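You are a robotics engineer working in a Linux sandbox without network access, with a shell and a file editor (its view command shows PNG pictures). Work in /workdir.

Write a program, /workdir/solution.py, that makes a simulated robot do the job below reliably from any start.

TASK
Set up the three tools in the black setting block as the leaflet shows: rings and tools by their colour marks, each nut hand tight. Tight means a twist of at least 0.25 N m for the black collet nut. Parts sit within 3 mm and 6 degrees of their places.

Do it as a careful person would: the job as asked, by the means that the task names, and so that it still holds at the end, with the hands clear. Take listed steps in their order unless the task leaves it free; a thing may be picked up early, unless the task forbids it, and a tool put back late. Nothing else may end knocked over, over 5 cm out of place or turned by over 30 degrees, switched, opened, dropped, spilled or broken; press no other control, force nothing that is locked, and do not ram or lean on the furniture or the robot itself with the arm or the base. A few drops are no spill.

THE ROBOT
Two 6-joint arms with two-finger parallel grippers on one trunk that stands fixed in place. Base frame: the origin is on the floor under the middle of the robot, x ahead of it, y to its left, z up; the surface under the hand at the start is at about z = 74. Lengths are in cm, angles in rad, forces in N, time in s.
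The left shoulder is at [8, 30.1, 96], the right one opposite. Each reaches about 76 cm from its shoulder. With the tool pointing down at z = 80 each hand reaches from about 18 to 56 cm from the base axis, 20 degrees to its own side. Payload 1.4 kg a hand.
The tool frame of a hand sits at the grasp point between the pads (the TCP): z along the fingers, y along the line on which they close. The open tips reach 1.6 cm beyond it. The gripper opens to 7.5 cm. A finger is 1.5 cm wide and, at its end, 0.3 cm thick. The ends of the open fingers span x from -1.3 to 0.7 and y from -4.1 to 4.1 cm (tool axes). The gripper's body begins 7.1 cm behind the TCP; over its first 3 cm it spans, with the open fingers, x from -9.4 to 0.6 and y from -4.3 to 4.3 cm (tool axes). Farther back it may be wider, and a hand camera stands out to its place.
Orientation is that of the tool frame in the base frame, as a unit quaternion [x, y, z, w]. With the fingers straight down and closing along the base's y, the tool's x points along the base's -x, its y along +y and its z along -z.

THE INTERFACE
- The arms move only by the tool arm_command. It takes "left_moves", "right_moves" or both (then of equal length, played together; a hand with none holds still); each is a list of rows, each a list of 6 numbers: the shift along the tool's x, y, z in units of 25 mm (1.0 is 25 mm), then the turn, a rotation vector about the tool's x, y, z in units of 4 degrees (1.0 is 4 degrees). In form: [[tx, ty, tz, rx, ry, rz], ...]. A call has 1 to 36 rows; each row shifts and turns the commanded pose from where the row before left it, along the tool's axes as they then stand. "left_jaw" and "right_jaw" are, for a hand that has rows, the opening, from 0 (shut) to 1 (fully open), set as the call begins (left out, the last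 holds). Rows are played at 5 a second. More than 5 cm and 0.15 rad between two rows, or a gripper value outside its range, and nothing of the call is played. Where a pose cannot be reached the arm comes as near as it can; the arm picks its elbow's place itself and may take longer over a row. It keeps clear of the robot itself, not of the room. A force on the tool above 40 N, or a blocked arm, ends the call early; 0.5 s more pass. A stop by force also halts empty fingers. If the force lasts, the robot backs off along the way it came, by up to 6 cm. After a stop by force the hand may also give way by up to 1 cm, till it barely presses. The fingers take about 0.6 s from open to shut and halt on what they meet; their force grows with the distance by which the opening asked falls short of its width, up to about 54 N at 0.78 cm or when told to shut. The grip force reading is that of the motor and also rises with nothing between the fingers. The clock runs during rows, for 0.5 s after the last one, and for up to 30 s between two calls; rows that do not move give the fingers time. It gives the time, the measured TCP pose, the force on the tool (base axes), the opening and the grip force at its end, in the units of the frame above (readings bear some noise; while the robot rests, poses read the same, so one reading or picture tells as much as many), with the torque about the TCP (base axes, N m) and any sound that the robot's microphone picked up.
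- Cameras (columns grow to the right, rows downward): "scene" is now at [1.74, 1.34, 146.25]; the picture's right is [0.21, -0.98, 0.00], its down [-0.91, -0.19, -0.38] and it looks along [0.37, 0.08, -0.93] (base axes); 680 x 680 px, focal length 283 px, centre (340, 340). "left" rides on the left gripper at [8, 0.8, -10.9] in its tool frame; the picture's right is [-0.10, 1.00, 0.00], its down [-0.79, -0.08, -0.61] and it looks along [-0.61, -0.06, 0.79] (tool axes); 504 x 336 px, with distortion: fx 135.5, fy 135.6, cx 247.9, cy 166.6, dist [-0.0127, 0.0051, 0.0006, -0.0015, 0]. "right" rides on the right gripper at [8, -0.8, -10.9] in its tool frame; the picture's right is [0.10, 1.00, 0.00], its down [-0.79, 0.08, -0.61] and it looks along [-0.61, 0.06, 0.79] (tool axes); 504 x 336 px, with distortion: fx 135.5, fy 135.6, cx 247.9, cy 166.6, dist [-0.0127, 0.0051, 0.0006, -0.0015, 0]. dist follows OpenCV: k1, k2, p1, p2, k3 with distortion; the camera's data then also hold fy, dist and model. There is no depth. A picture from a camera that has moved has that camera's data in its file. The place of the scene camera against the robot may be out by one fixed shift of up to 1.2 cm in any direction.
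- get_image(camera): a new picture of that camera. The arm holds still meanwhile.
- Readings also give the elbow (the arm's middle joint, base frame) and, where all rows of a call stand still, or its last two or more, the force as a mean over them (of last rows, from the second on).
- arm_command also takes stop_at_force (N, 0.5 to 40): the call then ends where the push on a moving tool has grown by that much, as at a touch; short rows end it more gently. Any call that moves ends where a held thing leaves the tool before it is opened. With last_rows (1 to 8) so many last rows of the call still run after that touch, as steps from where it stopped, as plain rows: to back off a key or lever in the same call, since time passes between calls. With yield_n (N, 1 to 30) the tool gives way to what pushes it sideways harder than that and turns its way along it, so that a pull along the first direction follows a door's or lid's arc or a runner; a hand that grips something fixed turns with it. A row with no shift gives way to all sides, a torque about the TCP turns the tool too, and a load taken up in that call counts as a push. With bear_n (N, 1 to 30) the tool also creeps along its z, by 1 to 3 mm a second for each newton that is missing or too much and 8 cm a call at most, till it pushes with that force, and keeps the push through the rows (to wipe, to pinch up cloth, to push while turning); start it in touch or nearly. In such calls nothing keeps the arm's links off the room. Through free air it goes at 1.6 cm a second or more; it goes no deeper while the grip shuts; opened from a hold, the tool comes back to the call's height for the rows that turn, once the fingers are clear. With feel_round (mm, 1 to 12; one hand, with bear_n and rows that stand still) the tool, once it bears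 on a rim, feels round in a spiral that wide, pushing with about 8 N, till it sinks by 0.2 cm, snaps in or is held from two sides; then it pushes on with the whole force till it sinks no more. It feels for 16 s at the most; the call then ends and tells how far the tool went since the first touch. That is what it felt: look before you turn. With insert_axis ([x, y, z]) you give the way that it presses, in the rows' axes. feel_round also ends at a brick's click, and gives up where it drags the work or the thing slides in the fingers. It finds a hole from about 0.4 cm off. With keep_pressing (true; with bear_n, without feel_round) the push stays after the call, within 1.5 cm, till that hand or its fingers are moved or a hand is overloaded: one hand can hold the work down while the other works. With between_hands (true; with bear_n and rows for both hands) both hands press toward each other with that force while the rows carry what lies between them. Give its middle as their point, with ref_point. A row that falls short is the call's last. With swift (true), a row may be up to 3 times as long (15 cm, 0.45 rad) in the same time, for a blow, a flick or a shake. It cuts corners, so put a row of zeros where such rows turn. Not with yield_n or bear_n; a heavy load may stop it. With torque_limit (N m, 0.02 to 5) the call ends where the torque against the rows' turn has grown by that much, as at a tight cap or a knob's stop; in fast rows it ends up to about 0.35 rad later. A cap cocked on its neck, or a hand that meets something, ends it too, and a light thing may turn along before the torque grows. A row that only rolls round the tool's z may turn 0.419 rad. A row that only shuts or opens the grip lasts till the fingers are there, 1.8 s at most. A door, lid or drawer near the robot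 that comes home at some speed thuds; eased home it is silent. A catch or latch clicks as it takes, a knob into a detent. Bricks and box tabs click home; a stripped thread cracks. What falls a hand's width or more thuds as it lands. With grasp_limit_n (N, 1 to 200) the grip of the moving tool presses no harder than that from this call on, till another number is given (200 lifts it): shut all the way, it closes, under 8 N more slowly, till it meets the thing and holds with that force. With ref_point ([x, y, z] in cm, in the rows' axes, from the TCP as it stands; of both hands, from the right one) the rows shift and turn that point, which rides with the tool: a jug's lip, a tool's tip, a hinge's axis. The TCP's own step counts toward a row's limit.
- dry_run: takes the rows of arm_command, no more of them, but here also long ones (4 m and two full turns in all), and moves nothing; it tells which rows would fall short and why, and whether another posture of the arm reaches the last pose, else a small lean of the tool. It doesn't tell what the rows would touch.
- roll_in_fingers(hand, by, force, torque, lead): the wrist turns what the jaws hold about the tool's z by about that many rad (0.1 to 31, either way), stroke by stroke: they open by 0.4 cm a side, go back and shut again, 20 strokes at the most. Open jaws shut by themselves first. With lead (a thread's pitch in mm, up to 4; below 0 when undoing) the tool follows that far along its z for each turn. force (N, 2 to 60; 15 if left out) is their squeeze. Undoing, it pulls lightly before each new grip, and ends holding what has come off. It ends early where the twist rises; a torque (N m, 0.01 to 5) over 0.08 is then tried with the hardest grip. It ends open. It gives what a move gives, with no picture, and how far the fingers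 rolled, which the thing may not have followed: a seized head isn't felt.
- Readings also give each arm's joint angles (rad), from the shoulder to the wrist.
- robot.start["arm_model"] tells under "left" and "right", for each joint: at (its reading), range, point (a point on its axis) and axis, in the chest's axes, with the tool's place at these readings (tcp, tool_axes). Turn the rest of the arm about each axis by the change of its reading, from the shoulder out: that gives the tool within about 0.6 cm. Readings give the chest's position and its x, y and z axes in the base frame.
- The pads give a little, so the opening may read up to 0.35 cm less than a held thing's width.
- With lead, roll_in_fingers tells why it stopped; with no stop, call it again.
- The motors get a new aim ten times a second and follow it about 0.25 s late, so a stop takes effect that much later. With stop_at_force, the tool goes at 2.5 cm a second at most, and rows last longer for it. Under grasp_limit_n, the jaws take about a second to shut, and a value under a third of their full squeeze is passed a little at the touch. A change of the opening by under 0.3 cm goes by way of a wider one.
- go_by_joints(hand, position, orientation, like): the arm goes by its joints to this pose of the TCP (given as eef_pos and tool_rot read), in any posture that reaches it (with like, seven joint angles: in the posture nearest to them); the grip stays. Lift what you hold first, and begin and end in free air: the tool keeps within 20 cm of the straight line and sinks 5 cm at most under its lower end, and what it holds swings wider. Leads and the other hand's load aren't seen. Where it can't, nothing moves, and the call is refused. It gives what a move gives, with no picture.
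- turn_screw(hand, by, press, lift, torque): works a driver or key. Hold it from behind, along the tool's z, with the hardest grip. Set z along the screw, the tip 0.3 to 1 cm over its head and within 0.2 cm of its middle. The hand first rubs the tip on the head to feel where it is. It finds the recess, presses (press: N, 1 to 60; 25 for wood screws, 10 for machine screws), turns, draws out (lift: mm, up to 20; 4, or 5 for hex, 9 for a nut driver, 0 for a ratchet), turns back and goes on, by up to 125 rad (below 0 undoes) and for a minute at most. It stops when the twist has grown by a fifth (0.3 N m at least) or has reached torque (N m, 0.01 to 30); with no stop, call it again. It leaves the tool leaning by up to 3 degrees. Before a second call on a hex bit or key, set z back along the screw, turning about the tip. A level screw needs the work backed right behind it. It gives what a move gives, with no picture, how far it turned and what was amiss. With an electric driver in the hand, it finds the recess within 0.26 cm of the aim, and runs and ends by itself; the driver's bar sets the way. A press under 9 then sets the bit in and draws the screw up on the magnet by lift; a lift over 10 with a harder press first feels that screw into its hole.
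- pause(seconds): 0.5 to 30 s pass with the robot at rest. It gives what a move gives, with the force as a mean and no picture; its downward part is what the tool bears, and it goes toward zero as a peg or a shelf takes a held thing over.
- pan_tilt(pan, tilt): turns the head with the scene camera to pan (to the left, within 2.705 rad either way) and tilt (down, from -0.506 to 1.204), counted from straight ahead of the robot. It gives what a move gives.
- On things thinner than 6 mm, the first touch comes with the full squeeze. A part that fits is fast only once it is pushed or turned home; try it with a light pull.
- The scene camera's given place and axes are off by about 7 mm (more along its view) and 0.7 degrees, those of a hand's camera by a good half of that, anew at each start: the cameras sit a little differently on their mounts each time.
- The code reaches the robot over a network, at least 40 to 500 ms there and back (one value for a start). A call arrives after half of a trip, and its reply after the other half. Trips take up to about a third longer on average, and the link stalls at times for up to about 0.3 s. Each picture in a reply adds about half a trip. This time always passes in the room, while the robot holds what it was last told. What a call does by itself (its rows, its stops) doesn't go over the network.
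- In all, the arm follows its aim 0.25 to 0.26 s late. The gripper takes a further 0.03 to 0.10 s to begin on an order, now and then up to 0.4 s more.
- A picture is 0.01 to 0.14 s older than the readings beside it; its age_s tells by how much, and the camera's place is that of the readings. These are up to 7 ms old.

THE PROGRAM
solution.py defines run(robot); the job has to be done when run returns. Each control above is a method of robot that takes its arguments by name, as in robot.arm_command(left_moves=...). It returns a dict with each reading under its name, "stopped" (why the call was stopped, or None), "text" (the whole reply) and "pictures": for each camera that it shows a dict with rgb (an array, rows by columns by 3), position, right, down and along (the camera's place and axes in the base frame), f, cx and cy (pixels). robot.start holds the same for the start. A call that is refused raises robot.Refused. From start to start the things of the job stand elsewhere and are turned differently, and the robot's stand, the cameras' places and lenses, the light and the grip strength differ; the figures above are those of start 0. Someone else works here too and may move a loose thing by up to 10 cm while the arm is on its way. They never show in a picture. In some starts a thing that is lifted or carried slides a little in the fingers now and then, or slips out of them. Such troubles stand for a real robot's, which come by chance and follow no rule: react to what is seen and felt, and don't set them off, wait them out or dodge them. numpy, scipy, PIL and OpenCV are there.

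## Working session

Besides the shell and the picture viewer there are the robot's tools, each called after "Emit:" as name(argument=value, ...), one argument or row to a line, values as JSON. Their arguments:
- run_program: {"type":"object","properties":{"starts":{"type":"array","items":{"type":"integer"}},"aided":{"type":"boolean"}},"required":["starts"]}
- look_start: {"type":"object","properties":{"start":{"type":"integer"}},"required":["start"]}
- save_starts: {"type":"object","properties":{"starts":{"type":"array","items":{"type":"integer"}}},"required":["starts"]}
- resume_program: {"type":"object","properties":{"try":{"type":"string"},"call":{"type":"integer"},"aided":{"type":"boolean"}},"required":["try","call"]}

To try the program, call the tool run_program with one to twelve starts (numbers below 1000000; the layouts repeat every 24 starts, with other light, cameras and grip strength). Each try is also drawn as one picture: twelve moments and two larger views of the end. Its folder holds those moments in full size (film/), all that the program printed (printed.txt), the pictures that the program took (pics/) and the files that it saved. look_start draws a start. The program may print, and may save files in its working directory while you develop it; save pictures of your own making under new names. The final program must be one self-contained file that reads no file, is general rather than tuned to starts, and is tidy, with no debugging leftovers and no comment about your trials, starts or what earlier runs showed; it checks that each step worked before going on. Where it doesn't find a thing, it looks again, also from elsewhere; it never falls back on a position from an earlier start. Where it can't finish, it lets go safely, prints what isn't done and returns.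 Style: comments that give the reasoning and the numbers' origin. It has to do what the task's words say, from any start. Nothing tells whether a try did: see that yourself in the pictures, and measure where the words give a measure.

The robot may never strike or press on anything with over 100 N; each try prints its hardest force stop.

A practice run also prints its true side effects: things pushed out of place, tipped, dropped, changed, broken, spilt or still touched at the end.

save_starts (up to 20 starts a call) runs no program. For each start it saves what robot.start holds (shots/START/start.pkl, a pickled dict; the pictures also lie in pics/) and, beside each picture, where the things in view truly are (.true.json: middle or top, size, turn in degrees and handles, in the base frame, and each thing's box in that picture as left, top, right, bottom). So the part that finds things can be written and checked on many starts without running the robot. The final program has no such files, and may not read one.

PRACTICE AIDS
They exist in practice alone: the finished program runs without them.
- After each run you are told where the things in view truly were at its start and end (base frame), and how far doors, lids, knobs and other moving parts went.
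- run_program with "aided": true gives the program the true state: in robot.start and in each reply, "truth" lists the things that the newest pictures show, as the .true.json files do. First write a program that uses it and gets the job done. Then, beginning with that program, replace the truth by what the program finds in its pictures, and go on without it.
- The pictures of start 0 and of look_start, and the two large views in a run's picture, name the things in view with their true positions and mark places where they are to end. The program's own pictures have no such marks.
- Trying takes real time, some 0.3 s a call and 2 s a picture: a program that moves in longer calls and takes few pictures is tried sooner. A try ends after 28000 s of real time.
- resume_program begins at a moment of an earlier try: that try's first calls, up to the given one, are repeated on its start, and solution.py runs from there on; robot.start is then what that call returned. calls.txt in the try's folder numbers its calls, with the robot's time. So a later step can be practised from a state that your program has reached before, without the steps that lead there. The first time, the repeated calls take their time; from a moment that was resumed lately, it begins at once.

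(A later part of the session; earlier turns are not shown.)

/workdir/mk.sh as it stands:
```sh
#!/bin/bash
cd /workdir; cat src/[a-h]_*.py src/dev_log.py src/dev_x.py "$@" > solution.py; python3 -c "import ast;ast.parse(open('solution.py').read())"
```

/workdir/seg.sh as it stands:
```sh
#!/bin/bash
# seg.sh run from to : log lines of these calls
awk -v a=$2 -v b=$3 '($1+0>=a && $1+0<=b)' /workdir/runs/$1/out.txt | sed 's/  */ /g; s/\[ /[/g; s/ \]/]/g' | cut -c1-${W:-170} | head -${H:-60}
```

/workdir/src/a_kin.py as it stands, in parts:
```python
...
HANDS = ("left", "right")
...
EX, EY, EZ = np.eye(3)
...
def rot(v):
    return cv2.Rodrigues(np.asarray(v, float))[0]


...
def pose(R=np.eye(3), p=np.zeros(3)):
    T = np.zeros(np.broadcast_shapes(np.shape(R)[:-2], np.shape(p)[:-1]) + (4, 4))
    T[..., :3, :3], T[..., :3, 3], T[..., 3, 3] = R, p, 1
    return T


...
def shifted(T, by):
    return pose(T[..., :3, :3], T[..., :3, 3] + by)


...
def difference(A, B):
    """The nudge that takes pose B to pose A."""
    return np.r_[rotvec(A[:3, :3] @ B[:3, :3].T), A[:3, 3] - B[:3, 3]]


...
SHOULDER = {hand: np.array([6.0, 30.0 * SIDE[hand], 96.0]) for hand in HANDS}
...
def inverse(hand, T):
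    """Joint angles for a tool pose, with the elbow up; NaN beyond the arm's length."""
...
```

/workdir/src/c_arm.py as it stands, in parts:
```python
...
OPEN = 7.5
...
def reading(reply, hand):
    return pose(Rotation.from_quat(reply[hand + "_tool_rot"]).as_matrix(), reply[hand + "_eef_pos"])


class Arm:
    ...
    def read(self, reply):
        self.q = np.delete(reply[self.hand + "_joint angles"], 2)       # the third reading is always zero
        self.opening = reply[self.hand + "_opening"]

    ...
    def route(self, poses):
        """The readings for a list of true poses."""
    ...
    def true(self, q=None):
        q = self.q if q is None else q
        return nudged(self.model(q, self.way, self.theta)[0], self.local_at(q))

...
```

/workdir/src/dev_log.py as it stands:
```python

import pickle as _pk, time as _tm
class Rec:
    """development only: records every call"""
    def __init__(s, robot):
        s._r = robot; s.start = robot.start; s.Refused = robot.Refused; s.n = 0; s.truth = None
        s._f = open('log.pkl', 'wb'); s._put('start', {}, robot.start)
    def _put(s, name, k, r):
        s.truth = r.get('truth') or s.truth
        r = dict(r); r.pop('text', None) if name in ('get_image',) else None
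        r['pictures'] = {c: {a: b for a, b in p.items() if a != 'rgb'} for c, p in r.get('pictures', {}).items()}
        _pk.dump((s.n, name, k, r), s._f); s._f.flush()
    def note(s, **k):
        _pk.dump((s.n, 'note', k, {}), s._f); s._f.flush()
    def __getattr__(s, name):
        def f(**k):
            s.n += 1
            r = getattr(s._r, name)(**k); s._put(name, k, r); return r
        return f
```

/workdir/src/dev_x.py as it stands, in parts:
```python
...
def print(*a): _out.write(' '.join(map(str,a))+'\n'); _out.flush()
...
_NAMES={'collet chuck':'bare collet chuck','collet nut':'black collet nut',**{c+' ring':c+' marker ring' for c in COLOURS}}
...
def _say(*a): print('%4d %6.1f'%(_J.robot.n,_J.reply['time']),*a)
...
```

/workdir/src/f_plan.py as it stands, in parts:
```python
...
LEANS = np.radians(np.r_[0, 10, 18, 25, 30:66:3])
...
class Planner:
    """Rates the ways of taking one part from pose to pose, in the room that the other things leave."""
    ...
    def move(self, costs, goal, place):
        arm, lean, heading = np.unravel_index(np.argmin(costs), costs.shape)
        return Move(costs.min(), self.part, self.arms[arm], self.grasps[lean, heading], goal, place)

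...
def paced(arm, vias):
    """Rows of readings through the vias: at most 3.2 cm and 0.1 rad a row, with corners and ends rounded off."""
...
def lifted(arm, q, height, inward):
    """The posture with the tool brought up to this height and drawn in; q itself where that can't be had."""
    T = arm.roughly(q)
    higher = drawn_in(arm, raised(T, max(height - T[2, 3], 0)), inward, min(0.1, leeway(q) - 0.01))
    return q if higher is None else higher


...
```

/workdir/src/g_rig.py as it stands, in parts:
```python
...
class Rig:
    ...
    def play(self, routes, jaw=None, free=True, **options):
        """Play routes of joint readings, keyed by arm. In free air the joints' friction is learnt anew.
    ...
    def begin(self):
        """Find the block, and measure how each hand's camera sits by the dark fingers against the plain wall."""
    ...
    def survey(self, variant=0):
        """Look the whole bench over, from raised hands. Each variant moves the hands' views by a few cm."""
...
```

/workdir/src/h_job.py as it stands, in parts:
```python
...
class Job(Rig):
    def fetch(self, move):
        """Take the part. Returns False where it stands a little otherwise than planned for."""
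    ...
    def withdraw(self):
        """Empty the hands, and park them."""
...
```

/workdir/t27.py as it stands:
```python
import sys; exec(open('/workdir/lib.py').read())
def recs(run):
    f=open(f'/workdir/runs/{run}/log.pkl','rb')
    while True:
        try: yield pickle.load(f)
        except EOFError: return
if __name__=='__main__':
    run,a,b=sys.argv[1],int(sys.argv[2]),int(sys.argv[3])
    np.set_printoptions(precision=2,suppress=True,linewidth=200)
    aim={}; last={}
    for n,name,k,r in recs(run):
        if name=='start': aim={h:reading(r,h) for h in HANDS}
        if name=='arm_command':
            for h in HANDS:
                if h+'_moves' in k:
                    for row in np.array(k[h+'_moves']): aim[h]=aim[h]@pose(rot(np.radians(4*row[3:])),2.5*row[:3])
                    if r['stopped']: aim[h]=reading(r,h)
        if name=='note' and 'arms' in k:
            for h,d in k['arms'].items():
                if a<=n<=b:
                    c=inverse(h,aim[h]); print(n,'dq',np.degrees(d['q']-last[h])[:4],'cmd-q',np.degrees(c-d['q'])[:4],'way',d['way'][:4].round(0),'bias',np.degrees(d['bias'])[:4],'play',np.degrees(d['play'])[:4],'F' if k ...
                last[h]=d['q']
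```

```bash
cd /workdir; cat > t41.py <<'E'
exec(open('/workdir/t27.py').read().split("if __name__")[0])
np.set_printoptions(precision=2,suppress=True,linewidth=200)
run,a,b=sys.argv[1],int(sys.argv[2]),int(sys.argv[3]); aim={}
for n,name,k,r in recs(run):
    if name=='start': aim={h:reading(r,h) for h in HANDS}
    if name=='go_by_joints': aim[k['hand']]=pose(Rotation.from_quat(k['orientation']).as_matrix(),k['position'])
    if name=='arm_command':
        for h in HANDS:
            if h+'_moves' in k:
                for row in np.array(k[h+'_moves']): aim[h]=aim[h]@pose(rot(np.radians(4*row[3:])),2.5*row[:3])
                q=np.delete(r[h+'_joint angles'],2); d=difference(aim[h],reading(r,h))
                if a<=n<=b: print(n,h,len(k[h+'_moves']),'lag %.1f cm %.1f deg'%(np.linalg.norm(d[3:]),np.degrees(np.linalg.norm(d[:3]))),'q',np.degrees(q).round(),'cmd-q',np.degrees(inverse(h,aim[h])-q),r[h+'_wrist_force'],(r['stopped'] or '')[:50])
E
python3 t41.py 023_start94 49 51; python3 t41.py 023_start94 94 97;  python3 t41.py 023_start79 82 84; python3 t41.py 023_start79 138 140
```

```text
49 right 8 lag 1.1 cm 1.1 deg q [66. 62. 56. 16. 86. -2.] cmd-q [-0.12  1.05 -0.25 -0.01  0.39  0.25] [-2.1, -3.2, 1.1] 
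50 right 12 lag 11.7 cm 17.9 deg q [66. 62. 51. 30. 86. -2.] cmd-q [-0.33 -5.43 -3.33 -9.23 -0.03  0.27] [0.7, 1.2, -5.3] stopped in row 12 (right hand): the arm was blocke
94 right 8 lag 1.1 cm 0.9 deg q [66. 61. 58. 15. 85. -3.] cmd-q [ 0.14  0.89  0.29 -0.36  0.2   0.28] [-1.7, -4.3, 0.8] 
95 right 12 lag 7.2 cm 10.6 deg q [66. 59. 51. 25. 85. -3.] cmd-q [ 0.19 -3.91 -1.45 -5.33 -0.15  0.27] [1.9, 3.7, -6.9] 
96 right 28 lag 4.6 cm 9.2 deg q [ 19.  16. 118.   1.  96.   7.] cmd-q [-0.19 -1.51 -1.08 -6.65  0.57  0.33] [0.1, 0.0, -5.7] 
97 right 7 lag 4.5 cm 8.7 deg q [ 19.  17. 118.  -1.  96.   7.] cmd-q [ 0.23 -1.31 -1.38 -5.93  0.75  0.31] [1.2, 0.3, -5.1] 
82 left 13 lag 7.9 cm 12.1 deg q [ -7.  66.  44.  14. 105.   9.] cmd-q [-0.18 -3.02 -2.2  -6.66  0.74  0.54] [4.7, 0.1, -7.6] 
83 left 24 lag 4.8 cm 9.6 deg q [  8.  40.  87.   9.  51. -37.] cmd-q [ 0.32 -1.48 -1.4  -5.77 -3.78 -0.09] [-0.2, 0.5, -5.1] 
84 left 7 lag 4.5 cm 8.4 deg q [  8.  40.  86.   9.  50. -37.] cmd-q [ 0.32 -1.61 -1.18 -5.72 -2.48  0.87] [0.1, 1.1, -4.8] 
138 left 8 lag 0.9 cm 1.1 deg q [ -7.  69.  52.  -4. 105.   8.] cmd-q [-0.28  1.24 -0.44 -0.93 -0.97  0.78] [-0.1, 0.4, 1.8] 
139 left 6 lag 1.1 cm 1.1 deg q [ -7.  70.  52.  -5. 105.   8.] cmd-q [-0.21  1.64 -1.16 -0.34 -0.81  0.81] [-7.3, -1.4, 1.6] 
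140 left 9 lag 10.3 cm 13.9 deg q [ -7.  68.  46.  14. 104.   8.] cmd-q [ 0.06 -4.4  -3.64 -5.66  0.19  0.59] [-1.0, 0.4, -0.5] stopped in row 9 (left hand): the arm was blocked;
```

```bash
cd /workdir; cp -r src old/src_023; cat > src/exp12.py <<'E'

def run(robot):
    robot=Rec(robot); job=Job(robot); job.begin(); job.survey(0)
    rng=np.random.default_rng(int(job.bench.origin[1]*100+job.bench.origin[0]*1000)%9973)
    P=list(job.bench.parts); pick=[]
    for step,n in (('tool',3),('collet',2),('nut',2),('ring',1),('chuck',2)):
        L=[p for p in P if p.shape.step==step]; pick+=[L[i] for i in rng.permutation(len(L))[:n]]
    for part in pick:
        try:
            pl=Planner(job.bench,job.arms,part); m=pl.move(pl.from_here+(LEANS[:,None]-.6)**2,None,None)
            if not job.fetch(m): continue
            arm=m.arm; T=arm.true(); d=(SHOULDER[arm.hand]-T[:3,3])*(1,1,0); d/=np.linalg.norm(d)
            G=shifted(T,d*rng.uniform(0,5)+EZ*rng.uniform(0,4)+np.cross(d,EZ)*rng.uniform(-4,4))
            arm.part=None; arm.force=np.zeros(3)
            job.play({arm:paced(arm,[arm.wanted,arm.route([G])[0]])},OPEN)
            job.bench.parts.remove(part)
            job.play({arm:paced(arm,[arm.wanted,lifted(arm,arm.wanted,100,5)])})
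            _say('DROPPED',part.shape.name,[(t['centre'],t['tilt']) for t in robot.truth if t['name']==_NAMES.get(part.shape.name,part.shape.name)])
        except Trouble as t:
            print('trouble',t); job.withdraw()
    job.withdraw(); _say('FINAL')
    for v in (0,1): job.survey(v); job.withdraw()
    _print('ended')
E
./mk.sh src/exp12.py
```

```text
(no output)
```

Emit:
run_program(
  starts=[98,99,100,102,105,106],
  aided=true,
)

```text
start 98: the program crashed; ended at 32 s after 23 calls; force stops 0; side effects: none; picture: runs/024_start98/film.png
truly, at the start (base frame, cm): bare collet chuck middle [57.0, -1.7, 78.9], turned -174.0 degrees; red marker ring middle [39.6, 13.4, 74.7], turned -121.0 degrees; spring collet middle [60.8, -50.3, 75.7], turned -31.0 degrees; twist drill middle [55.4, -41.3, 80.2], turned 15.0 degrees; bare collet chuck middle [45.1, 25.2, 78.9], turned 163.0 degrees; yellow marker ring middle [34.1, 2.0, 74.7], turned -64.0 degrees; spring collet middle [37.5, -51.7, 75.7], turned 14.0 degrees; countersink middle [30.9, -14.4, 78.3], turned -118.0 degrees; bare collet chuck middle [66.6, 27.4, 78.9], turned 4.0 degrees; green marker ring middle [31.1, 22.1, 74.7], turned -1.0 degrees; spring collet middle [36.2, -45.5, 75.7], turned 128.0 degrees; edge finder middle [54.0, -36.0, 80.1], turned 15.0 degrees; black collet nut middle [41.4, -8.9, 75.2], turned 176.0 degrees; black collet nut middle [30.3, -33.6, 75.2], turned -176.0 degrees; black collet nut middle [37.9, -38.1, 75.2], turned -95.0 degrees; collet stand middle [45.9, -39.1, 74.8], turned -90.0 degrees
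truly, at the end (base frame, cm): bare collet chuck middle [57.0, -1.7, 78.9], turned -174.0 degrees; red marker ring middle [39.6, 13.4, 74.7], turned -121.0 degrees; spring collet middle [60.8, -50.3, 75.7], turned -31.0 degrees; twist drill middle [55.4, -41.3, 80.2], turned 15.0 degrees; bare collet chuck middle [45.1, 25.2, 78.9], turned 163.0 degrees; yellow marker ring middle [34.1, 2.0, 74.7], turned -64.0 degrees; countersink middle [30.9, -14.4, 78.3], turned -118.0 degrees; bare collet chuck middle [66.6, 27.4, 78.9], turned 4.0 degrees; green marker ring middle [31.1, 22.1, 74.7], turned -1.0 degrees; edge finder middle [54.0, -36.0, 80.1], turned 15.0 degrees; black collet nut middle [41.4, -8.9, 75.2], turned 176.0 degrees; black collet nut middle [30.3, -33.6, 75.2], turned -176.0 degrees; black collet nut middle [37.9, -38.1, 75.2], turned -95.0 degrees; orange grip tip middle [54.9, 45.9, 75.1], turned -90.0 degrees; blue gripper cover middle [44.9, 41.9, 75.6], turned -90.0 degrees; orange grip tip middle [54.9, 38.9, 75.1], turned -90.0 degrees
Traceback (most recent call last):
  File "solution.py", line 1758, in run
    if not job.fetch(m): continue
           ~~~~~~~~~^^^
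  File "solution.py", line 1683, in g
    if before: before(*a,**k)
               ~~~~~~^^^^^^^^
  File "solution.py", line 1709, in _f0
    _say('FETCH',m.part.shape.name,m.part.T[:3,3],m.arm.hand,'lean %.0f head %.0f cost %.1f ->'%(np.degrees(np.arccos(-G[2,2])),np.degrees(np.arctan2(-G[0,1],G[1,1])),m.cost),m.place or m.goal[:2,3])
                                                                                                                                                                                          ~~~~~~^^^^^^
TypeError: 'NoneType' object is not subscriptable

start 99: the program crashed; ended at 35 s after 23 calls; force stops 0; side effects: none; picture: runs/024_start99/film.png
truly, at the start (base frame, cm): bare collet chuck middle [46.1, 25.1, 78.9], turned -158.0 degrees; red marker ring middle [49.3, 15.4, 74.7], turned -140.0 degrees; spring collet middle [40.9, -35.3, 75.7], turned 145.0 degrees; twist drill middle [63.4, -40.4, 80.2], turned 8.0 degrees; bare collet chuck middle [57.6, 27.6, 78.9], turned -137.0 degrees; yellow marker ring middle [39.8, 3.1, 74.7], turned 66.0 degrees; spring collet middle [56.2, -34.0, 75.7], turned -93.0 degrees; countersink middle [49.1, -49.5, 78.3], turned 107.0 degrees; bare collet chuck middle [43.7, -13.4, 78.9], turned 166.0 degrees; green marker ring middle [35.8, 22.3, 74.7], turned 131.0 degrees; spring collet middle [62.8, -22.1, 75.7], turned 143.0 degrees; edge finder middle [62.6, -35.0, 80.1], turned 8.0 degrees; black collet nut middle [35.3, -8.6, 75.2], turned 53.0 degrees; black collet nut middle [34.0, -19.7, 75.2], turned 19.0 degrees; black collet nut middle [41.2, -25.7, 75.2], turned -120.0 degrees; collet stand middle [50.9, -34.1, 74.8], turned -90.0 degrees
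truly, at the end (base frame, cm): bare collet chuck middle [46.1, 25.1, 78.9], turned -158.0 degrees; red marker ring middle [49.3, 15.4, 74.7], turned -140.0 degrees; spring collet middle [40.9, -35.3, 75.7], turned 145.0 degrees; twist drill middle [63.4, -40.4, 80.2], turned 8.0 degrees; bare collet chuck middle [57.6, 27.6, 78.9], turned -137.0 degrees; yellow marker ring middle [39.8, 3.1, 74.7], turned 66.0 degrees; spring collet middle [56.2, -34.0, 75.7], turned -93.0 degrees; bare collet chuck middle [43.7, -13.4, 78.9], turned 166.0 degrees; green marker ring middle [35.8, 22.3, 74.7], turned 131.0 degrees; spring collet middle [62.8, -22.1, 75.7], turned 143.0 degrees; edge finder middle [62.6, -35.0, 80.1], turned 8.0 degrees; black collet nut middle [35.3, -8.6, 75.2], turned 53.0 degrees; black collet nut middle [34.0, -19.7, 75.2], turned 19.0 degrees; black collet nut middle [41.2, -25.7, 75.2], turned -120.0 degrees; blue gripper cover middle [49.9, 46.9, 75.6], turned -90.0 degrees; cover rest middle [49.9, 46.9, 74.6], turned -90.0 degrees
Traceback (most recent call last):
  File "solution.py", line 1758, in run
    if not job.fetch(m): continue
           ~~~~~~~~~^^^
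  File "solution.py", line 1683, in g
    if before: before(*a,**k)
               ~~~~~~^^^^^^^^
  File "solution.py", line 1709, in _f0
    _say('FETCH',m.part.shape.name,m.part.T[:3,3],m.arm.hand,'lean %.0f head %.0f cost %.1f ->'%(np.degrees(np.arccos(-G[2,2])),np.degrees(np.arctan2(-G[0,1],G[1,1])),m.cost),m.place or m.goal[:2,3])
                                                                                                                                                                                          ~~~~~~^^^^^^
TypeError: 'NoneType' object is not subscriptable

start 100: the program crashed; ended at 30 s after 23 calls; force stops 0; side effects: none; picture: runs/024_start100/film.png
truly, at the start (base frame, cm): bare collet chuck middle [41.2, 22.7, 78.9], turned 8.0 degrees; red marker ring middle [32.3, 19.1, 74.7], turned -178.0 degrees; spring collet middle [42.2, -32.3, 75.7], turned 82.0 degrees; twist drill middle [53.0, -21.2, 80.2], turned -1.0 degrees; bare collet chuck middle [56.5, 18.1, 78.9], turned -157.0 degrees; yellow marker ring middle [41.6, 6.0, 74.7], turned 172.0 degrees; spring collet middle [61.2, -26.9, 75.7], turned 133.0 degrees; countersink middle [67.0, -20.8, 78.3], turned -164.0 degrees; bare collet chuck middle [47.8, 31.4, 78.9], turned -147.0 degrees; green marker ring middle [33.7, 32.1, 74.7], turned 54.0 degrees; spring collet middle [32.6, -5.4, 75.7], turned 74.0 degrees; edge finder middle [53.1, -15.7, 80.1], turned -1.0 degrees; black collet nut middle [39.0, -4.1, 75.2], turned -116.0 degrees; black collet nut middle [38.4, -11.7, 75.2], turned -42.0 degrees; black collet nut middle [36.2, -20.1, 75.2], turned 165.0 degrees; collet stand middle [45.9, -19.1, 74.8], turned -90.0 degrees
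truly, at the end (base frame, cm): bare collet chuck middle [41.2, 22.7, 78.9], turned 8.0 degrees; red marker ring middle [32.3, 19.1, 74.7], turned -178.0 degrees; spring collet middle [42.2, -32.3, 75.7], turned 82.0 degrees; twist drill middle [53.0, -21.2, 80.2], turned -1.0 degrees; bare collet chuck middle [56.5, 18.1, 78.9], turned -157.0 degrees; yellow marker ring middle [41.6, 6.0, 74.7], turned 172.0 degrees; spring collet middle [61.2, -26.9, 75.7], turned 133.0 degrees; countersink middle [67.0, -20.8, 78.3], turned -164.0 degrees; bare collet chuck middle [47.8, 31.4, 78.9], turned -147.0 degrees; green marker ring middle [33.7, 32.1, 74.7], turned 54.0 degrees; spring collet middle [32.6, -5.4, 75.7], turned 74.0 degrees; edge finder middle [53.1, -15.7, 80.1], turned -1.0 degrees; black collet nut middle [39.0, -4.1, 75.2], turned -116.0 degrees; black collet nut middle [38.4, -11.7, 75.2], turned -42.0 degrees; black collet nut middle [36.2, -20.1, 75.2], turned 165.0 degrees; tool stand middle [53.1, -15.7, 75.5], turned -91.0 degrees
Traceback (most recent call last):
  File "solution.py", line 1758, in run
    if not job.fetch(m): continue
           ~~~~~~~~~^^^
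  File "solution.py", line 1683, in g
    if before: before(*a,**k)
               ~~~~~~^^^^^^^^
  File "solution.py", line 1709, in _f0
    _say('FETCH',m.part.shape.name,m.part.T[:3,3],m.arm.hand,'lean %.0f head %.0f cost %.1f ->'%(np.degrees(np.arccos(-G[2,2])),np.degrees(np.arctan2(-G[0,1],G[1,1])),m.cost),m.place or m.goal[:2,3])
                                                                                                                                                                                          ~~~~~~^^^^^^
TypeError: 'NoneType' object is not subscriptable

start 102: the program crashed; ended at 31 s after 23 calls; force stops 0; side effects: none; picture: runs/024_start102/film.png
truly, at the start (base frame, cm): bare collet chuck middle [35.7, 23.3, 78.9], turned 113.0 degrees; red marker ring middle [38.4, 34.0, 74.7], turned 17.0 degrees; spring collet middle [40.3, 11.8, 75.7], turned 161.0 degrees; twist drill middle [62.5, -16.6, 80.2], turned -3.0 degrees; bare collet chuck middle [64.7, 51.0, 78.9], turned 75.0 degrees; yellow marker ring middle [46.1, 22.6, 74.7], turned -20.0 degrees; spring collet middle [30.8, -16.7, 75.7], turned -33.0 degrees; countersink middle [35.8, -22.1, 78.3], turned 152.0 degrees; bare collet chuck middle [52.2, 33.5, 78.9], turned 105.0 degrees; green marker ring middle [40.8, 45.0, 74.7], turned -12.0 degrees; spring collet middle [33.4, 3.7, 75.7], turned -25.0 degrees; edge finder middle [62.8, -11.1, 80.1], turned -3.0 degrees; black collet nut middle [41.0, -1.3, 75.2], turned 42.0 degrees; black collet nut middle [41.8, -11.5, 75.2], turned 175.0 degrees; black collet nut middle [43.1, -24.1, 75.2], turned 61.0 degrees; brass bush middle [38.9, -44.1, 75.0], turned -90.0 degrees
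truly, at the end (base frame, cm): bare collet chuck middle [35.7, 23.3, 78.9], turned 113.0 degrees; red marker ring middle [38.4, 34.0, 74.7], turned 17.0 degrees; spring collet middle [40.3, 11.8, 75.7], turned 161.0 degrees; twist drill middle [62.5, -16.6, 80.2], turned -3.0 degrees; bare collet chuck middle [64.7, 51.0, 78.9], turned 75.0 degrees; yellow marker ring middle [46.1, 22.6, 74.7], turned -20.0 degrees; spring collet middle [30.8, -16.7, 75.7], turned -33.0 degrees; countersink middle [35.8, -22.1, 78.3], turned 152.0 degrees; bare collet chuck middle [52.2, 33.5, 78.9], turned 105.0 degrees; green marker ring middle [40.8, 45.0, 74.7], turned -12.0 degrees; spring collet middle [33.4, 3.7, 75.7], turned -25.0 degrees; edge finder middle [62.8, -11.1, 80.1], turned -3.0 degrees; black collet nut middle [41.0, -1.3, 75.2], turned 42.0 degrees; black collet nut middle [41.8, -11.5, 75.2], turned 175.0 degrees; black collet nut middle [43.1, -24.1, 75.2], turned 61.0 degrees; collet stand middle [50.9, -14.1, 74.8], turned -90.0 degrees
truly, parts that move: white box inner wall turns from 90 (shut) to 0 (open) degrees: 0 at the start, 0 to 0 on the way, 0 at the end
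Traceback (most recent call last):
  File "solution.py", line 1758, in run
    if not job.fetch(m): continue
           ~~~~~~~~~^^^
  File "solution.py", line 1683, in g
    if before: before(*a,**k)
               ~~~~~~^^^^^^^^
  File "solution.py", line 1709, in _f0
    _say('FETCH',m.part.shape.name,m.part.T[:3,3],m.arm.hand,'lean %.0f head %.0f cost %.1f ->'%(np.degrees(np.arccos(-G[2,2])),np.degrees(np.arctan2(-G[0,1],G[1,1])),m.cost),m.place or m.goal[:2,3])
                                                                                                                                                                                          ~~~~~~^^^^^^
TypeError: 'NoneType' object is not subscriptable

start 105: the program crashed; ended at 31 s after 23 calls; force stops 0; side effects: none; picture: runs/024_start105/film.png
truly, at the start (base frame, cm): bare collet chuck middle [55.3, 18.4, 78.9], turned -155.0 degrees; red marker ring middle [37.0, 9.6, 74.7], turned 8.0 degrees; spring collet middle [70.5, -44.3, 75.7], turned 81.0 degrees; twist drill middle [57.6, -49.7, 80.2], turned -8.0 degrees; bare collet chuck middle [35.9, -13.8, 78.9], turned -130.0 degrees; yellow marker ring middle [37.0, -5.0, 74.7], turned 95.0 degrees; spring collet middle [45.2, -25.8, 75.7], turned -145.0 degrees; countersink middle [61.6, -15.0, 78.3], turned -88.0 degrees; bare collet chuck middle [58.2, 9.0, 78.9], turned -103.0 degrees; green marker ring middle [45.5, 8.6, 74.7], turned 138.0 degrees; spring collet middle [37.1, -48.1, 75.7], turned -31.0 degrees; edge finder middle [58.3, -44.2, 80.1], turned -8.0 degrees; black collet nut middle [38.4, -27.9, 75.2], turned 142.0 degrees; black collet nut middle [36.1, -39.1, 75.2], turned -50.0 degrees;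 black collet nut middle [43.4, -40.4, 75.2], turned 156.0 degrees; aluminium gripper finger middle [38.9, 37.9, 77.1], turned -90.0 degrees
truly, at the end (base frame, cm): bare collet chuck middle [55.3, 18.4, 78.9], turned -155.0 degrees; red marker ring middle [37.0, 9.6, 74.7], turned 8.0 degrees; spring collet middle [70.5, -44.3, 75.7], turned 81.0 degrees; bare collet chuck middle [35.9, -13.8, 78.9], turned -130.0 degrees; yellow marker ring middle [37.0, -5.0, 74.7], turned 95.0 degrees; spring collet middle [45.2, -25.8, 75.7], turned -145.0 degrees; countersink middle [61.6, -15.0, 78.3], turned -88.0 degrees; bare collet chuck middle [58.2, 9.0, 78.9], turned -103.0 degrees; green marker ring middle [45.5, 8.6, 74.7], turned 138.0 degrees; black collet nut middle [38.4, -27.9, 75.2], turned 142.0 degrees; orange grip tip middle [59.9, 40.9, 75.1], turned -90.0 degrees; blue gripper cover middle [49.9, 36.9, 75.6], turned -90.0 degrees; toothed steel jaw middle [38.9, 49.0, 76.2], turned -90.0 degrees; cover rest middle [49.9, 36.9, 74.6], turned -90.0 degrees; aluminium gripper finger middle [38.9, 37.9, 77.1], turned -90.0 degrees; toothed steel jaw middle [38.9, 60.0, 76.2], turned -90.0 degrees
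Traceback (most recent call last):
  File "solution.py", line 1758, in run
    if not job.fetch(m): continue
           ~~~~~~~~~^^^
  File "solution.py", line 1683, in g
    if before: before(*a,**k)
               ~~~~~~^^^^^^^^
  File "solution.py", line 1709, in _f0
    _say('FETCH',m.part.shape.name,m.part.T[:3,3],m.arm.hand,'lean %.0f head %.0f cost %.1f ->'%(np.degrees(np.arccos(-G[2,2])),np.degrees(np.arctan2(-G[0,1],G[1,1])),m.cost),m.place or m.goal[:2,3])
                                                                                                                                                                                          ~~~~~~^^^^^^
TypeError: 'NoneType' object is not subscriptable

start 106: the program crashed; ended at 31 s after 23 calls; force stops 0; side effects: none; picture: runs/024_start106/film.png
truly, at the start (base frame, cm): bare collet chuck middle [57.7, 14.3, 78.9], turned -62.0 degrees; red marker ring middle [40.3, 17.9, 74.7], turned -166.0 degrees; spring collet middle [43.8, -41.3, 75.7], turned -39.0 degrees; twist drill middle [57.7, -34.5, 80.2], turned 18.0 degrees; bare collet chuck middle [60.5, 35.4, 78.9], turned 73.0 degrees; yellow marker ring middle [38.7, 1.1, 74.7], turned -111.0 degrees; spring collet middle [29.9, -4.5, 75.7], turned 115.0 degrees; countersink middle [59.5, 1.5, 78.3], turned 169.0 degrees; bare collet chuck middle [36.9, 37.4, 78.9], turned -60.0 degrees; green marker ring middle [52.5, 29.0, 74.7], turned -83.0 degrees; spring collet middle [42.1, -16.8, 75.7], turned 176.0 degrees; edge finder middle [56.0, -29.2, 80.1], turned 18.0 degrees; black collet nut middle [37.7, -8.4, 75.2], turned 1.0 degrees; black collet nut middle [33.3, -17.4, 75.2], turned -136.0 degrees; black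 collet nut middle [33.6, -34.8, 75.2], turned 3.0 degrees; collet stand middle [45.9, -29.1, 74.8], turned -90.0 degrees
truly, at the end (base frame, cm): bare collet chuck middle [57.7, 14.3, 78.9], turned -62.0 degrees; red marker ring middle [40.3, 17.9, 74.7], turned -166.0 degrees; twist drill middle [57.7, -34.5, 80.2], turned 18.0 degrees; bare collet chuck middle [60.5, 35.4, 78.9], turned 73.0 degrees; yellow marker ring middle [38.7, 1.1, 74.7], turned -111.0 degrees; spring collet middle [29.9, -4.5, 75.7], turned 115.0 degrees; countersink middle [59.5, 1.5, 78.3], turned 169.0 degrees; bare collet chuck middle [36.9, 37.4, 78.9], turned -60.0 degrees; green marker ring middle [52.5, 29.0, 74.7], turned -83.0 degrees; spring collet middle [42.1, -16.8, 75.7], turned 176.0 degrees; edge finder middle [56.0, -29.2, 80.1], turned 18.0 degrees; black collet nut middle [37.7, -8.4, 75.2], turned 1.0 degrees; black collet nut middle [33.3, -17.4, 75.2], turned -136.0 degrees; black collet nut middle [33.6, -34.8, 75.2], turned 3.0 degrees; orange grip tip middle [54.9, 48.9, 75.1], turned -90.0 degrees; orange grip tip middle [54.9, 55.9, 75.1], turned -90.0 degrees
Traceback (most recent call last):
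  File "solution.py", line 1758, in run
    if not job.fetch(m): continue
           ~~~~~~~~~^^^
  File "solution.py", line 1683, in g
    if before: before(*a,**k)
               ~~~~~~^^^^^^^^
  File "solution.py", line 1709, in _f0
    _say('FETCH',m.part.shape.name,m.part.T[:3,3],m.arm.hand,'lean %.0f head %.0f cost %.1f ->'%(np.degrees(np.arccos(-G[2,2])),np.degrees(np.arctan2(-G[0,1],G[1,1])),m.cost),m.place or m.goal[:2,3])
                                                                                                                                                                                          ~~~~~~^^^^^^
TypeError: 'NoneType' object is not subscriptable
```

```bash
cd /workdir; sed -i 's/\*\*2,None,None)/**2,part.T,None)/' src/exp12.py; ./mk.sh src/exp12.py; rm -rf runs/024_*
```

```text
(no output)
```

Emit:
run_program(
  starts=[98,100,102,105],
  aided=true,
)

```text
start 98: the program ran to its end; ended at 335 s after 154 calls; force stops 0; side effects: none; picture: runs/025_start98/film.png
truly, at the start (base frame, cm): bare collet chuck middle [57.0, -1.7, 78.9], turned -174.0 degrees; red marker ring middle [39.6, 13.4, 74.7], turned -121.0 degrees; spring collet middle [60.8, -50.3, 75.7], turned -31.0 degrees; twist drill middle [55.4, -41.3, 80.2], turned 15.0 degrees; bare collet chuck middle [45.1, 25.2, 78.9], turned 163.0 degrees; yellow marker ring middle [34.1, 2.0, 74.7], turned -64.0 degrees; spring collet middle [37.5, -51.7, 75.7], turned 14.0 degrees; countersink middle [30.9, -14.4, 78.3], turned -118.0 degrees; bare collet chuck middle [66.6, 27.4, 78.9], turned 4.0 degrees; green marker ring middle [31.1, 22.1, 74.7], turned -1.0 degrees; spring collet middle [36.2, -45.5, 75.7], turned 128.0 degrees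; edge finder middle [54.0, -36.0, 80.1], turned 15.0 degrees; black collet nut middle [41.4, -8.9, 75.2], turned 176.0 degrees; black collet nut middle [30.3, -33.6, 75.2], turned -176.0 degrees; black collet nut middle [37.9, -38.1, 75.2], turned -95.0 degrees; collet stand middle [45.9, -39.1, 74.8], turned -90.0 degrees
truly, at the end (base frame, cm): bare collet chuck middle [57.0, -1.7, 78.9], turned -174.0 degrees; red marker ring middle [39.6, 13.4, 74.7], turned -121.0 degrees; spring collet middle [63.3, -51.5, 75.1], turned -39.0 degrees; twist drill middle [55.5, -41.4, 80.2], turned 14.0 degrees; bare collet chuck middle [48.1, 19.5, 78.9], turned 166.0 degrees; yellow marker ring middle [34.1, 1.8, 74.7], turned -64.0 degrees; spring collet middle [37.5, -51.7, 75.7], turned 14.0 degrees; countersink middle [30.6, -13.8, 78.3], turned -118.0 degrees; bare collet chuck middle [53.8, 23.8, 77.1], turned -88.0 degrees; green marker ring middle [31.1, 22.1, 74.7], turned -1.0 degrees; spring collet middle [38.7, -43.7, 75.1], turned 128.0 degrees; edge finder middle [62.4, -33.7, 74.9], turned 29.0 degrees; black collet nut middle [41.4, -9.2, 75.2], turned 176.0 degrees; black collet nut middle [30.0, -33.4, 75.2], turned -176.0 degrees; black collet nut middle [37.9, -38.1, 75.2], turned -95.0 degrees; toothed steel jaw middle [33.9, 65.0, 76.2], turned -90.0 degrees
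ended

start 100: the program ran to its end; ended at 302 s after 146 calls; force stops 1, the hardest at 41 N; side effects: gr finger0 tipped; gr finger1 tipped; ts chuck0 on the floor; gr finger0 was pushed out of place; gr finger1 was pushed out of place; picture: runs/025_start100/film.png
truly, at the start (base frame, cm): bare collet chuck middle [41.2, 22.7, 78.9], turned 8.0 degrees; red marker ring middle [32.3, 19.1, 74.7], turned -178.0 degrees; spring collet middle [42.2, -32.3, 75.7], turned 82.0 degrees; twist drill middle [53.0, -21.2, 80.2], turned -1.0 degrees; bare collet chuck middle [56.5, 18.1, 78.9], turned -157.0 degrees; yellow marker ring middle [41.6, 6.0, 74.7], turned 172.0 degrees; spring collet middle [61.2, -26.9, 75.7], turned 133.0 degrees; countersink middle [67.0, -20.8, 78.3], turned -164.0 degrees; bare collet chuck middle [47.8, 31.4, 78.9], turned -147.0 degrees; green marker ring middle [33.7, 32.1, 74.7], turned 54.0 degrees; spring collet middle [32.6, -5.4, 75.7], turned 74.0 degrees; edge finder middle [53.1, -15.7, 80.1], turned -1.0 degrees; black collet nut middle [39.0, -4.1, 75.2], turned -116.0 degrees; black collet nut middle [38.4, -11.7, 75.2], turned -42.0 degrees; black collet nut middle [36.2, -20.1, 75.2], turned 165.0 degrees; collet stand middle [45.9, -19.1, 74.8], turned -90.0 degrees
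truly, at the end (base frame, cm): bare collet chuck middle [-29.7, 35.1, 3.1], turned -67.0 degrees; red marker ring middle [32.3, 19.1, 74.7], turned -178.0 degrees; spring collet middle [42.2, -32.3, 75.7], turned 82.0 degrees; twist drill middle [53.0, -21.2, 80.2], turned -13.0 degrees; bare collet chuck middle [58.7, 26.3, 76.6], turned 147.0 degrees; yellow marker ring middle [41.6, 6.0, 74.7], turned 172.0 degrees; spring collet middle [55.1, -26.7, 75.7], turned 41.0 degrees; countersink middle [66.3, -20.8, 78.3], turned -164.0 degrees; bare collet chuck middle [47.8, 31.4, 78.9], turned -147.0 degrees; green marker ring middle [33.6, 32.5, 74.7], turned 60.0 degrees; spring collet middle [31.9, -2.7, 75.1], turned 47.0 degrees; edge finder middle [53.1, -15.6, 80.1], turned -8.0 degrees; black collet nut middle [39.2, -3.2, 75.2], turned -116.0 degrees; black collet nut middle [37.7, -11.1, 75.2], turned -46.0 degrees; black collet nut middle [36.2, -20.1, 75.2], turned 165.0 degrees; blue gripper cover middle [47.0, 62.2, 75.6], turned -75.0 degrees
truly, parts that move: white box wall top turns from 90 (shut) to 0 (open) degrees: -0 at the start, -0 to -0 on the way, -0 at the end
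ended

start 102: the program ran to its end; ended at 371 s after 164 calls; force stops 0; side effects: ts chuck0 on the floor; picture: runs/025_start102/film.png
truly, at the start (base frame, cm): bare collet chuck middle [35.7, 23.3, 78.9], turned 113.0 degrees; red marker ring middle [38.4, 34.0, 74.7], turned 17.0 degrees; spring collet middle [40.3, 11.8, 75.7], turned 161.0 degrees; twist drill middle [62.5, -16.6, 80.2], turned -3.0 degrees; bare collet chuck middle [64.7, 51.0, 78.9], turned 75.0 degrees; yellow marker ring middle [46.1, 22.6, 74.7], turned -20.0 degrees; spring collet middle [30.8, -16.7, 75.7], turned -33.0 degrees; countersink middle [35.8, -22.1, 78.3], turned 152.0 degrees; bare collet chuck middle [52.2, 33.5, 78.9], turned 105.0 degrees; green marker ring middle [40.8, 45.0, 74.7], turned -12.0 degrees; spring collet middle [33.4, 3.7, 75.7], turned -25.0 degrees; edge finder middle [62.8, -11.1, 80.1], turned -3.0 degrees; black collet nut middle [41.0, -1.3, 75.2], turned 42.0 degrees; black collet nut middle [41.8, -11.5, 75.2], turned 175.0 degrees; black collet nut middle [43.1, -24.1, 75.2], turned 61.0 degrees; brass bush middle [38.9, -44.1, 75.0], turned -90.0 degrees
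truly, at the end (base frame, cm): red marker ring middle [38.8, 33.7, 74.7], turned 16.0 degrees; spring collet middle [34.4, 12.3, 75.7], turned 12.0 degrees; twist drill middle [73.1, -14.3, 74.6], turned -128.0 degrees; bare collet chuck middle [64.7, 51.0, 78.9], turned 75.0 degrees; yellow marker ring middle [46.1, 22.6, 74.7], turned -20.0 degrees; spring collet middle [30.8, -16.7, 75.7], turned -33.0 degrees; countersink middle [35.8, -21.9, 78.3], turned 153.0 degrees; bare collet chuck middle [44.0, 38.2, 77.1], turned 72.0 degrees; green marker ring middle [40.8, 45.0, 74.7], turned -12.0 degrees; spring collet middle [34.8, 1.1, 75.1], turned 21.0 degrees; edge finder middle [70.0, -9.1, 76.1], turned -81.0 degrees; black collet nut middle [41.4, -0.9, 75.2], turned 42.0 degrees; black collet nut middle [41.8, -11.5, 75.2], turned 175.0 degrees; black collet nut middle [43.2, -24.1, 75.2], turned 61.0 degrees; aluminium gripper finger middle [38.9, 60.9, 77.1], turned -90.0 degrees; aluminium gripper finger middle [38.9, 67.9, 77.1], turned -90.0 degrees
truly, parts that move: white box inner wall turns from 90 (shut) to 0 (open) degrees: 0 at the start, 0 to 0 on the way, 0 at the end; white box right front ear turns from 90 (shut) to 0 (open) degrees: -0 at the start, -0 to -0 on the way, -0 at the end
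ended

start 105: the program ran to its end; ended at 322 s after 151 calls; force stops 0; side effects: none; picture: runs/025_start105/film.png
truly, at the start (base frame, cm): bare collet chuck middle [55.3, 18.4, 78.9], turned -155.0 degrees; red marker ring middle [37.0, 9.6, 74.7], turned 8.0 degrees; spring collet middle [70.5, -44.3, 75.7], turned 81.0 degrees; twist drill middle [57.6, -49.7, 80.2], turned -8.0 degrees; bare collet chuck middle [35.9, -13.8, 78.9], turned -130.0 degrees; yellow marker ring middle [37.0, -5.0, 74.7], turned 95.0 degrees; spring collet middle [45.2, -25.8, 75.7], turned -145.0 degrees; countersink middle [61.6, -15.0, 78.3], turned -88.0 degrees; bare collet chuck middle [58.2, 9.0, 78.9], turned -103.0 degrees; green marker ring middle [45.5, 8.6, 74.7], turned 138.0 degrees; spring collet middle [37.1, -48.1, 75.7], turned -31.0 degrees; edge finder middle [58.3, -44.2, 80.1], turned -8.0 degrees; black collet nut middle [38.4, -27.9, 75.2], turned 142.0 degrees; black collet nut middle [36.1, -39.1, 75.2], turned -50.0 degrees; black collet nut middle [43.4, -40.4, 75.2], turned 156.0 degrees; aluminium gripper finger middle [38.9, 37.9, 77.1], turned -90.0 degrees
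truly, at the end (base frame, cm): bare collet chuck middle [44.8, 17.4, 77.1], turned 83.0 degrees; red marker ring middle [37.0, 9.6, 74.7], turned 8.0 degrees; spring collet middle [70.5, -44.3, 75.7], turned 82.0 degrees; twist drill middle [68.9, -44.8, 74.6], turned -140.0 degrees; bare collet chuck middle [35.9, -13.8, 78.9], turned -130.0 degrees; yellow marker ring middle [37.0, -5.0, 74.7], turned 95.0 degrees; spring collet middle [43.2, -23.2, 75.1], turned -145.0 degrees; countersink middle [61.0, -15.2, 78.3], turned -88.0 degrees; bare collet chuck middle [49.2, 10.7, 76.6], turned -98.0 degrees; green marker ring middle [42.3, 7.5, 74.7], turned 142.0 degrees; spring collet middle [35.1, -45.3, 75.1], turned -70.0 degrees; edge finder middle [67.0, -44.8, 74.9], turned -124.0 degrees; black collet nut middle [38.4, -27.9, 75.2], turned 142.0 degrees; black collet nut middle [36.6, -38.6, 75.2], turned -50.0 degrees; black collet nut middle [43.4, -40.4, 75.2], turned 156.0 degrees; toothed steel jaw middle [38.9, 60.0, 76.2], turned -90.0 degrees
ended
```

```bash
cd /workdir; for s in 98 100 102 105; do grep -a "DROPPED\|trouble\|FINAL\|SURVEY\|##" runs/025_start$s/out.txt | sed 's/array//g; s/  */ /g' | awk '!/DROPPED/ || /, [1-9][0-9]+\)/' | cut -c1-230; echo; done | head -60; H=30 W=200 ./seg.sh 025_start100 80 112 | tail -14
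```

```text
 23 30.7 SURVEY origin [ 50. -11.2 74. ] lacking [] lying [] cpu 11 mem 371
 32 59.2 DROPPED edge finder [([62.4, -33.7, 74.9], 87)]
 62 131.6 DROPPED spring collet [([60.8, -50.3, 75.7], 0), ([37.5, -51.7, 75.7], 0), ([38.7, -43.7, 75.1], 82)]
 70 150.5 DROPPED spring collet [([63.3, -51.5, 75.1], 82), ([37.5, -51.7, 75.7], 0), ([38.7, -43.7, 75.1], 82)]
trouble the collet chuck isn't where it was seen
 111 243.8 DROPPED collet chuck [([57.0, -1.7, 78.9], 0), ([48.1, 19.5, 78.9], 0), ([53.8, 23.8, 77.1], 90)]
 112 248.6 FINAL
 131 271.4 SURVEY origin [ 50. -11.2 74. ] lacking [] lying [('collet chuck', ([ 29.96, -57.33, 76.65])), ('edge finder', ([ 59.71, -29.33, 74.55])), ('spring collet', ([ 38.42, -70.94, 74.85])), ('spring collet', ([ 42.3 , -69.84
 152 313.7 SURVEY origin [ 50. -11.2 74. ] lacking [] lying [('collet chuck', ([26.67, 52.37, 76.65])), ('edge finder', ([ 59.66, -29.38, 74.55])), ('spring collet', ([ 42.08, -69.34, 74.85])), ('spring collet', ([ 52.61, -47.21, 

 23 29.3 SURVEY origin [48.2 9.8 74. ] lacking [] lying [] cpu 11 mem 370
 57 108.8 DROPPED spring collet [([42.2, -32.3, 75.7], 0), ([55.1, -26.7, 75.7], 180), ([32.6, -5.4, 75.7], 0)]
 68 136.3 DROPPED spring collet [([42.2, -32.3, 75.7], 0), ([55.1, -26.7, 75.7], 180), ([31.9, -2.7, 75.1], 82)]
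trouble stopped in row 3 (left hand): the force on the tool passed its limit at 41 N (the readings are from after the stop); the commanded pose is now the measured one
 91 189.0 ## heard: thud, thud
trouble the collet chuck isn't where it was seen
 103 216.2 DROPPED collet chuck [([-29.7, 35.1, 3.1], 90), ([58.7, 26.3, 76.6], 90), ([47.8, 31.4, 78.9], 0)]
 104 221.1 FINAL
 123 243.3 SURVEY origin [48.2 9.8 74. ] lacking ['spring collet'] lying [('collet chuck', ([24.1 , 51.99, 76.65])), ('collet chuck', ([23.74, 66.26, 76.65]))] cpu 23 mem 370
 144 283.3 SURVEY origin [48.2 9.8 74. ] lacking [] lying [('collet chuck', ([23.68, 48.7 , 76.65])), ('collet chuck', ([36.66, 59.71, 76.65])), ('spring collet', ([ 40.48, -48.78, 74.85]))] cpu 31 mem 370

 23 30.3 SURVEY origin [54.2 14.6 74. ] lacking [] lying [] cpu 11 mem 373
 33 60.1 DROPPED twist drill [([73.1, -14.3, 74.6], 90)]
 41 77.8 DROPPED edge finder [([70.0, -9.1, 76.1], 108)]
 63 131.0 DROPPED spring collet [([34.4, 12.3, 75.7], 180), ([30.8, -16.7, 75.7], 0), ([33.4, 3.7, 75.7], 0)]
 71 148.2 DROPPED spring collet [([34.4, 12.3, 75.7], 180), ([30.8, -16.7, 75.7], 0), ([34.8, 1.1, 75.1], 82)]
 108 242.1 ## heard: thud
 109 244.3 DROPPED collet chuck [([29.9, 42.0, 2.6], 90), ([64.7, 51.0, 78.9], 0), ([52.2, 33.5, 78.9], 0)]
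 120 273.3 DROPPED collet chuck [([29.9, 42.0, 2.6], 90), ([64.7, 51.0, 78.9], 0), ([44.0, 38.2, 77.1], 90)]
 121 277.4 FINAL
 140 300.9 SURVEY origin [54.2 14.6 74. ] lacking [] lying [('collet chuck', ([39.88, 35.83, 76.65])), ('collet chuck', ([32.49, 34.13, 76.65])), ('edge finder', ([46.47, 73.95, 74.55])), ('twist drill', ([ 68.22, -10.22, 74.58]))
 161 346.3 SURVEY origin [54.2 14.6 74. ] lacking [] lying [('collet chuck', ([33.64, 62.26, 76.65])), ('collet chuck', ([35.14, 54.31, 76.65])), ('edge finder', ([ 54.54, -41.35, 74.55])), ('twist drill', ([ 24.14, -26.15, 74.58]

 23 30.5 SURVEY origin [ 54.2 -16.6 74. ] lacking [] lying [] cpu 11 mem 364
 32 60.5 DROPPED twist drill [([68.7, -45.0, 74.6], 90)]
 51 102.4 DROPPED edge finder [([67.0, -44.8, 74.9], 87)]
 59 118.5 DROPPED spring collet [([70.5, -44.3, 75.7], 0), ([43.2, -23.2, 75.1], 82), ([37.1, -48.1, 75.7], 0)]
 67 135.6 DROPPED spring collet [([70.5, -44.3, 75.7], 0), ([43.2, -23.2, 75.1], 82), ([35.1, -45.3, 75.1], 82)]
 100 209.5 DROPPED collet chuck [([44.8, 17.4, 77.1], 90), ([35.9, -13.8, 78.9], 0), ([58.2, 9.0, 78.9], 0)]
 108 226.3 DROPPED collet chuck [([44.8, 17.4, 77.1], 90), ([35.9, -13.8, 78.9], 0), ([49.2, 10.7, 76.6], 90)]
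 109 232.0 FINAL
 128 255.8 SURVEY origin [ 54.2 -16.6 74. ] lacking [] lying [('collet chuck', ([ 34.1 , -61.55, 76.65])), ('collet chuck', ([44.63, 11.71, 76.65])), ('edge finder', ([ 63. , -41.18, 74.55])), ('twist drill', ([91.99, 24.94, 74.58
 149 299.4 SURVEY origin [ 54.2 -16.6 74. ] lacking ['spring collet'] lying [('collet chuck', ([ 33.99, -62.08, 76.65])), ('collet chuck', ([44.3 , 10.37, 76.65])), ('edge finder', ([ 62.98, -41.16, 74.55])), ('twist drill', ([41.

 85 172.1 FETCH green ring [32.46 32.92 74.] left lean 0 head 10 cost 0.6 -> [32.46 32.92]
 89 179.2 WITHDRAW stops so far: 1, the hardest at 41 N [('bare collet chuck', [36.5, 26.2, 79.2], 13), ('spring collet', [55.1, -26.7, 75.7], 180), ('spring collet', [31.9, -2.7, 75.1], 82)]
 90 184.2 FETCH collet chuck [39.88 23.58 74.] left lean 25 head -12 cost 0.0 -> [39.88 23.58]
 91 189.0 ## heard: thud, thud
 93 191.0 seen score 0.03 moved [-0.53 0.61 0.] true-est [7.14 8.11 0.01] tilt 0/0 dyaw 25
 93 191.0 WITHDRAW stops so far: 1, the hardest at 41 N [('bare collet chuck', [-29.7, 35.1, 3.1], 90), ('spring collet', [55.1, -26.7, 75.7], 180), ('spring collet', [31.9, -2.7, 75.1], 82), ('alumin
 95 197.5 FETCH collet chuck [55.2 19.04 74.] left lean 25 head -17 cost 0.0 -> [55.2 19.04]
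 98 205.3 seen score 0.49 moved [0.04 -0.09 0.] true-est [-0.03 0.05 0.01] tilt 0/0 dyaw 0
 99 207.7 at grasp [-0.09 0.03 0.01]
 101 212.5 lifted op 3.95 true-est [-0.11 0.13 -0.14] tilt 0/1 dyaw 0
 103 216.2 DROPPED collet chuck [([-29.7, 35.1, 3.1], 90), ([58.7, 26.3, 76.6], 90), ([47.8, 31.4, 78.9], 0)]
 103 216.2 WITHDRAW stops so far: 1, the hardest at 41 N [('bare collet chuck', [-29.7, 35.1, 3.1], 90), ('bare collet chuck', [58.7, 26.3, 76.6], 90), ('spring collet', [55.1, -26.7, 75.7], 180), ('s
 104 221.1 FINAL
 105 221.1 locate share 0.88 [-0.94 1.34 0.43] [-0.78 -0.33 0.]
```

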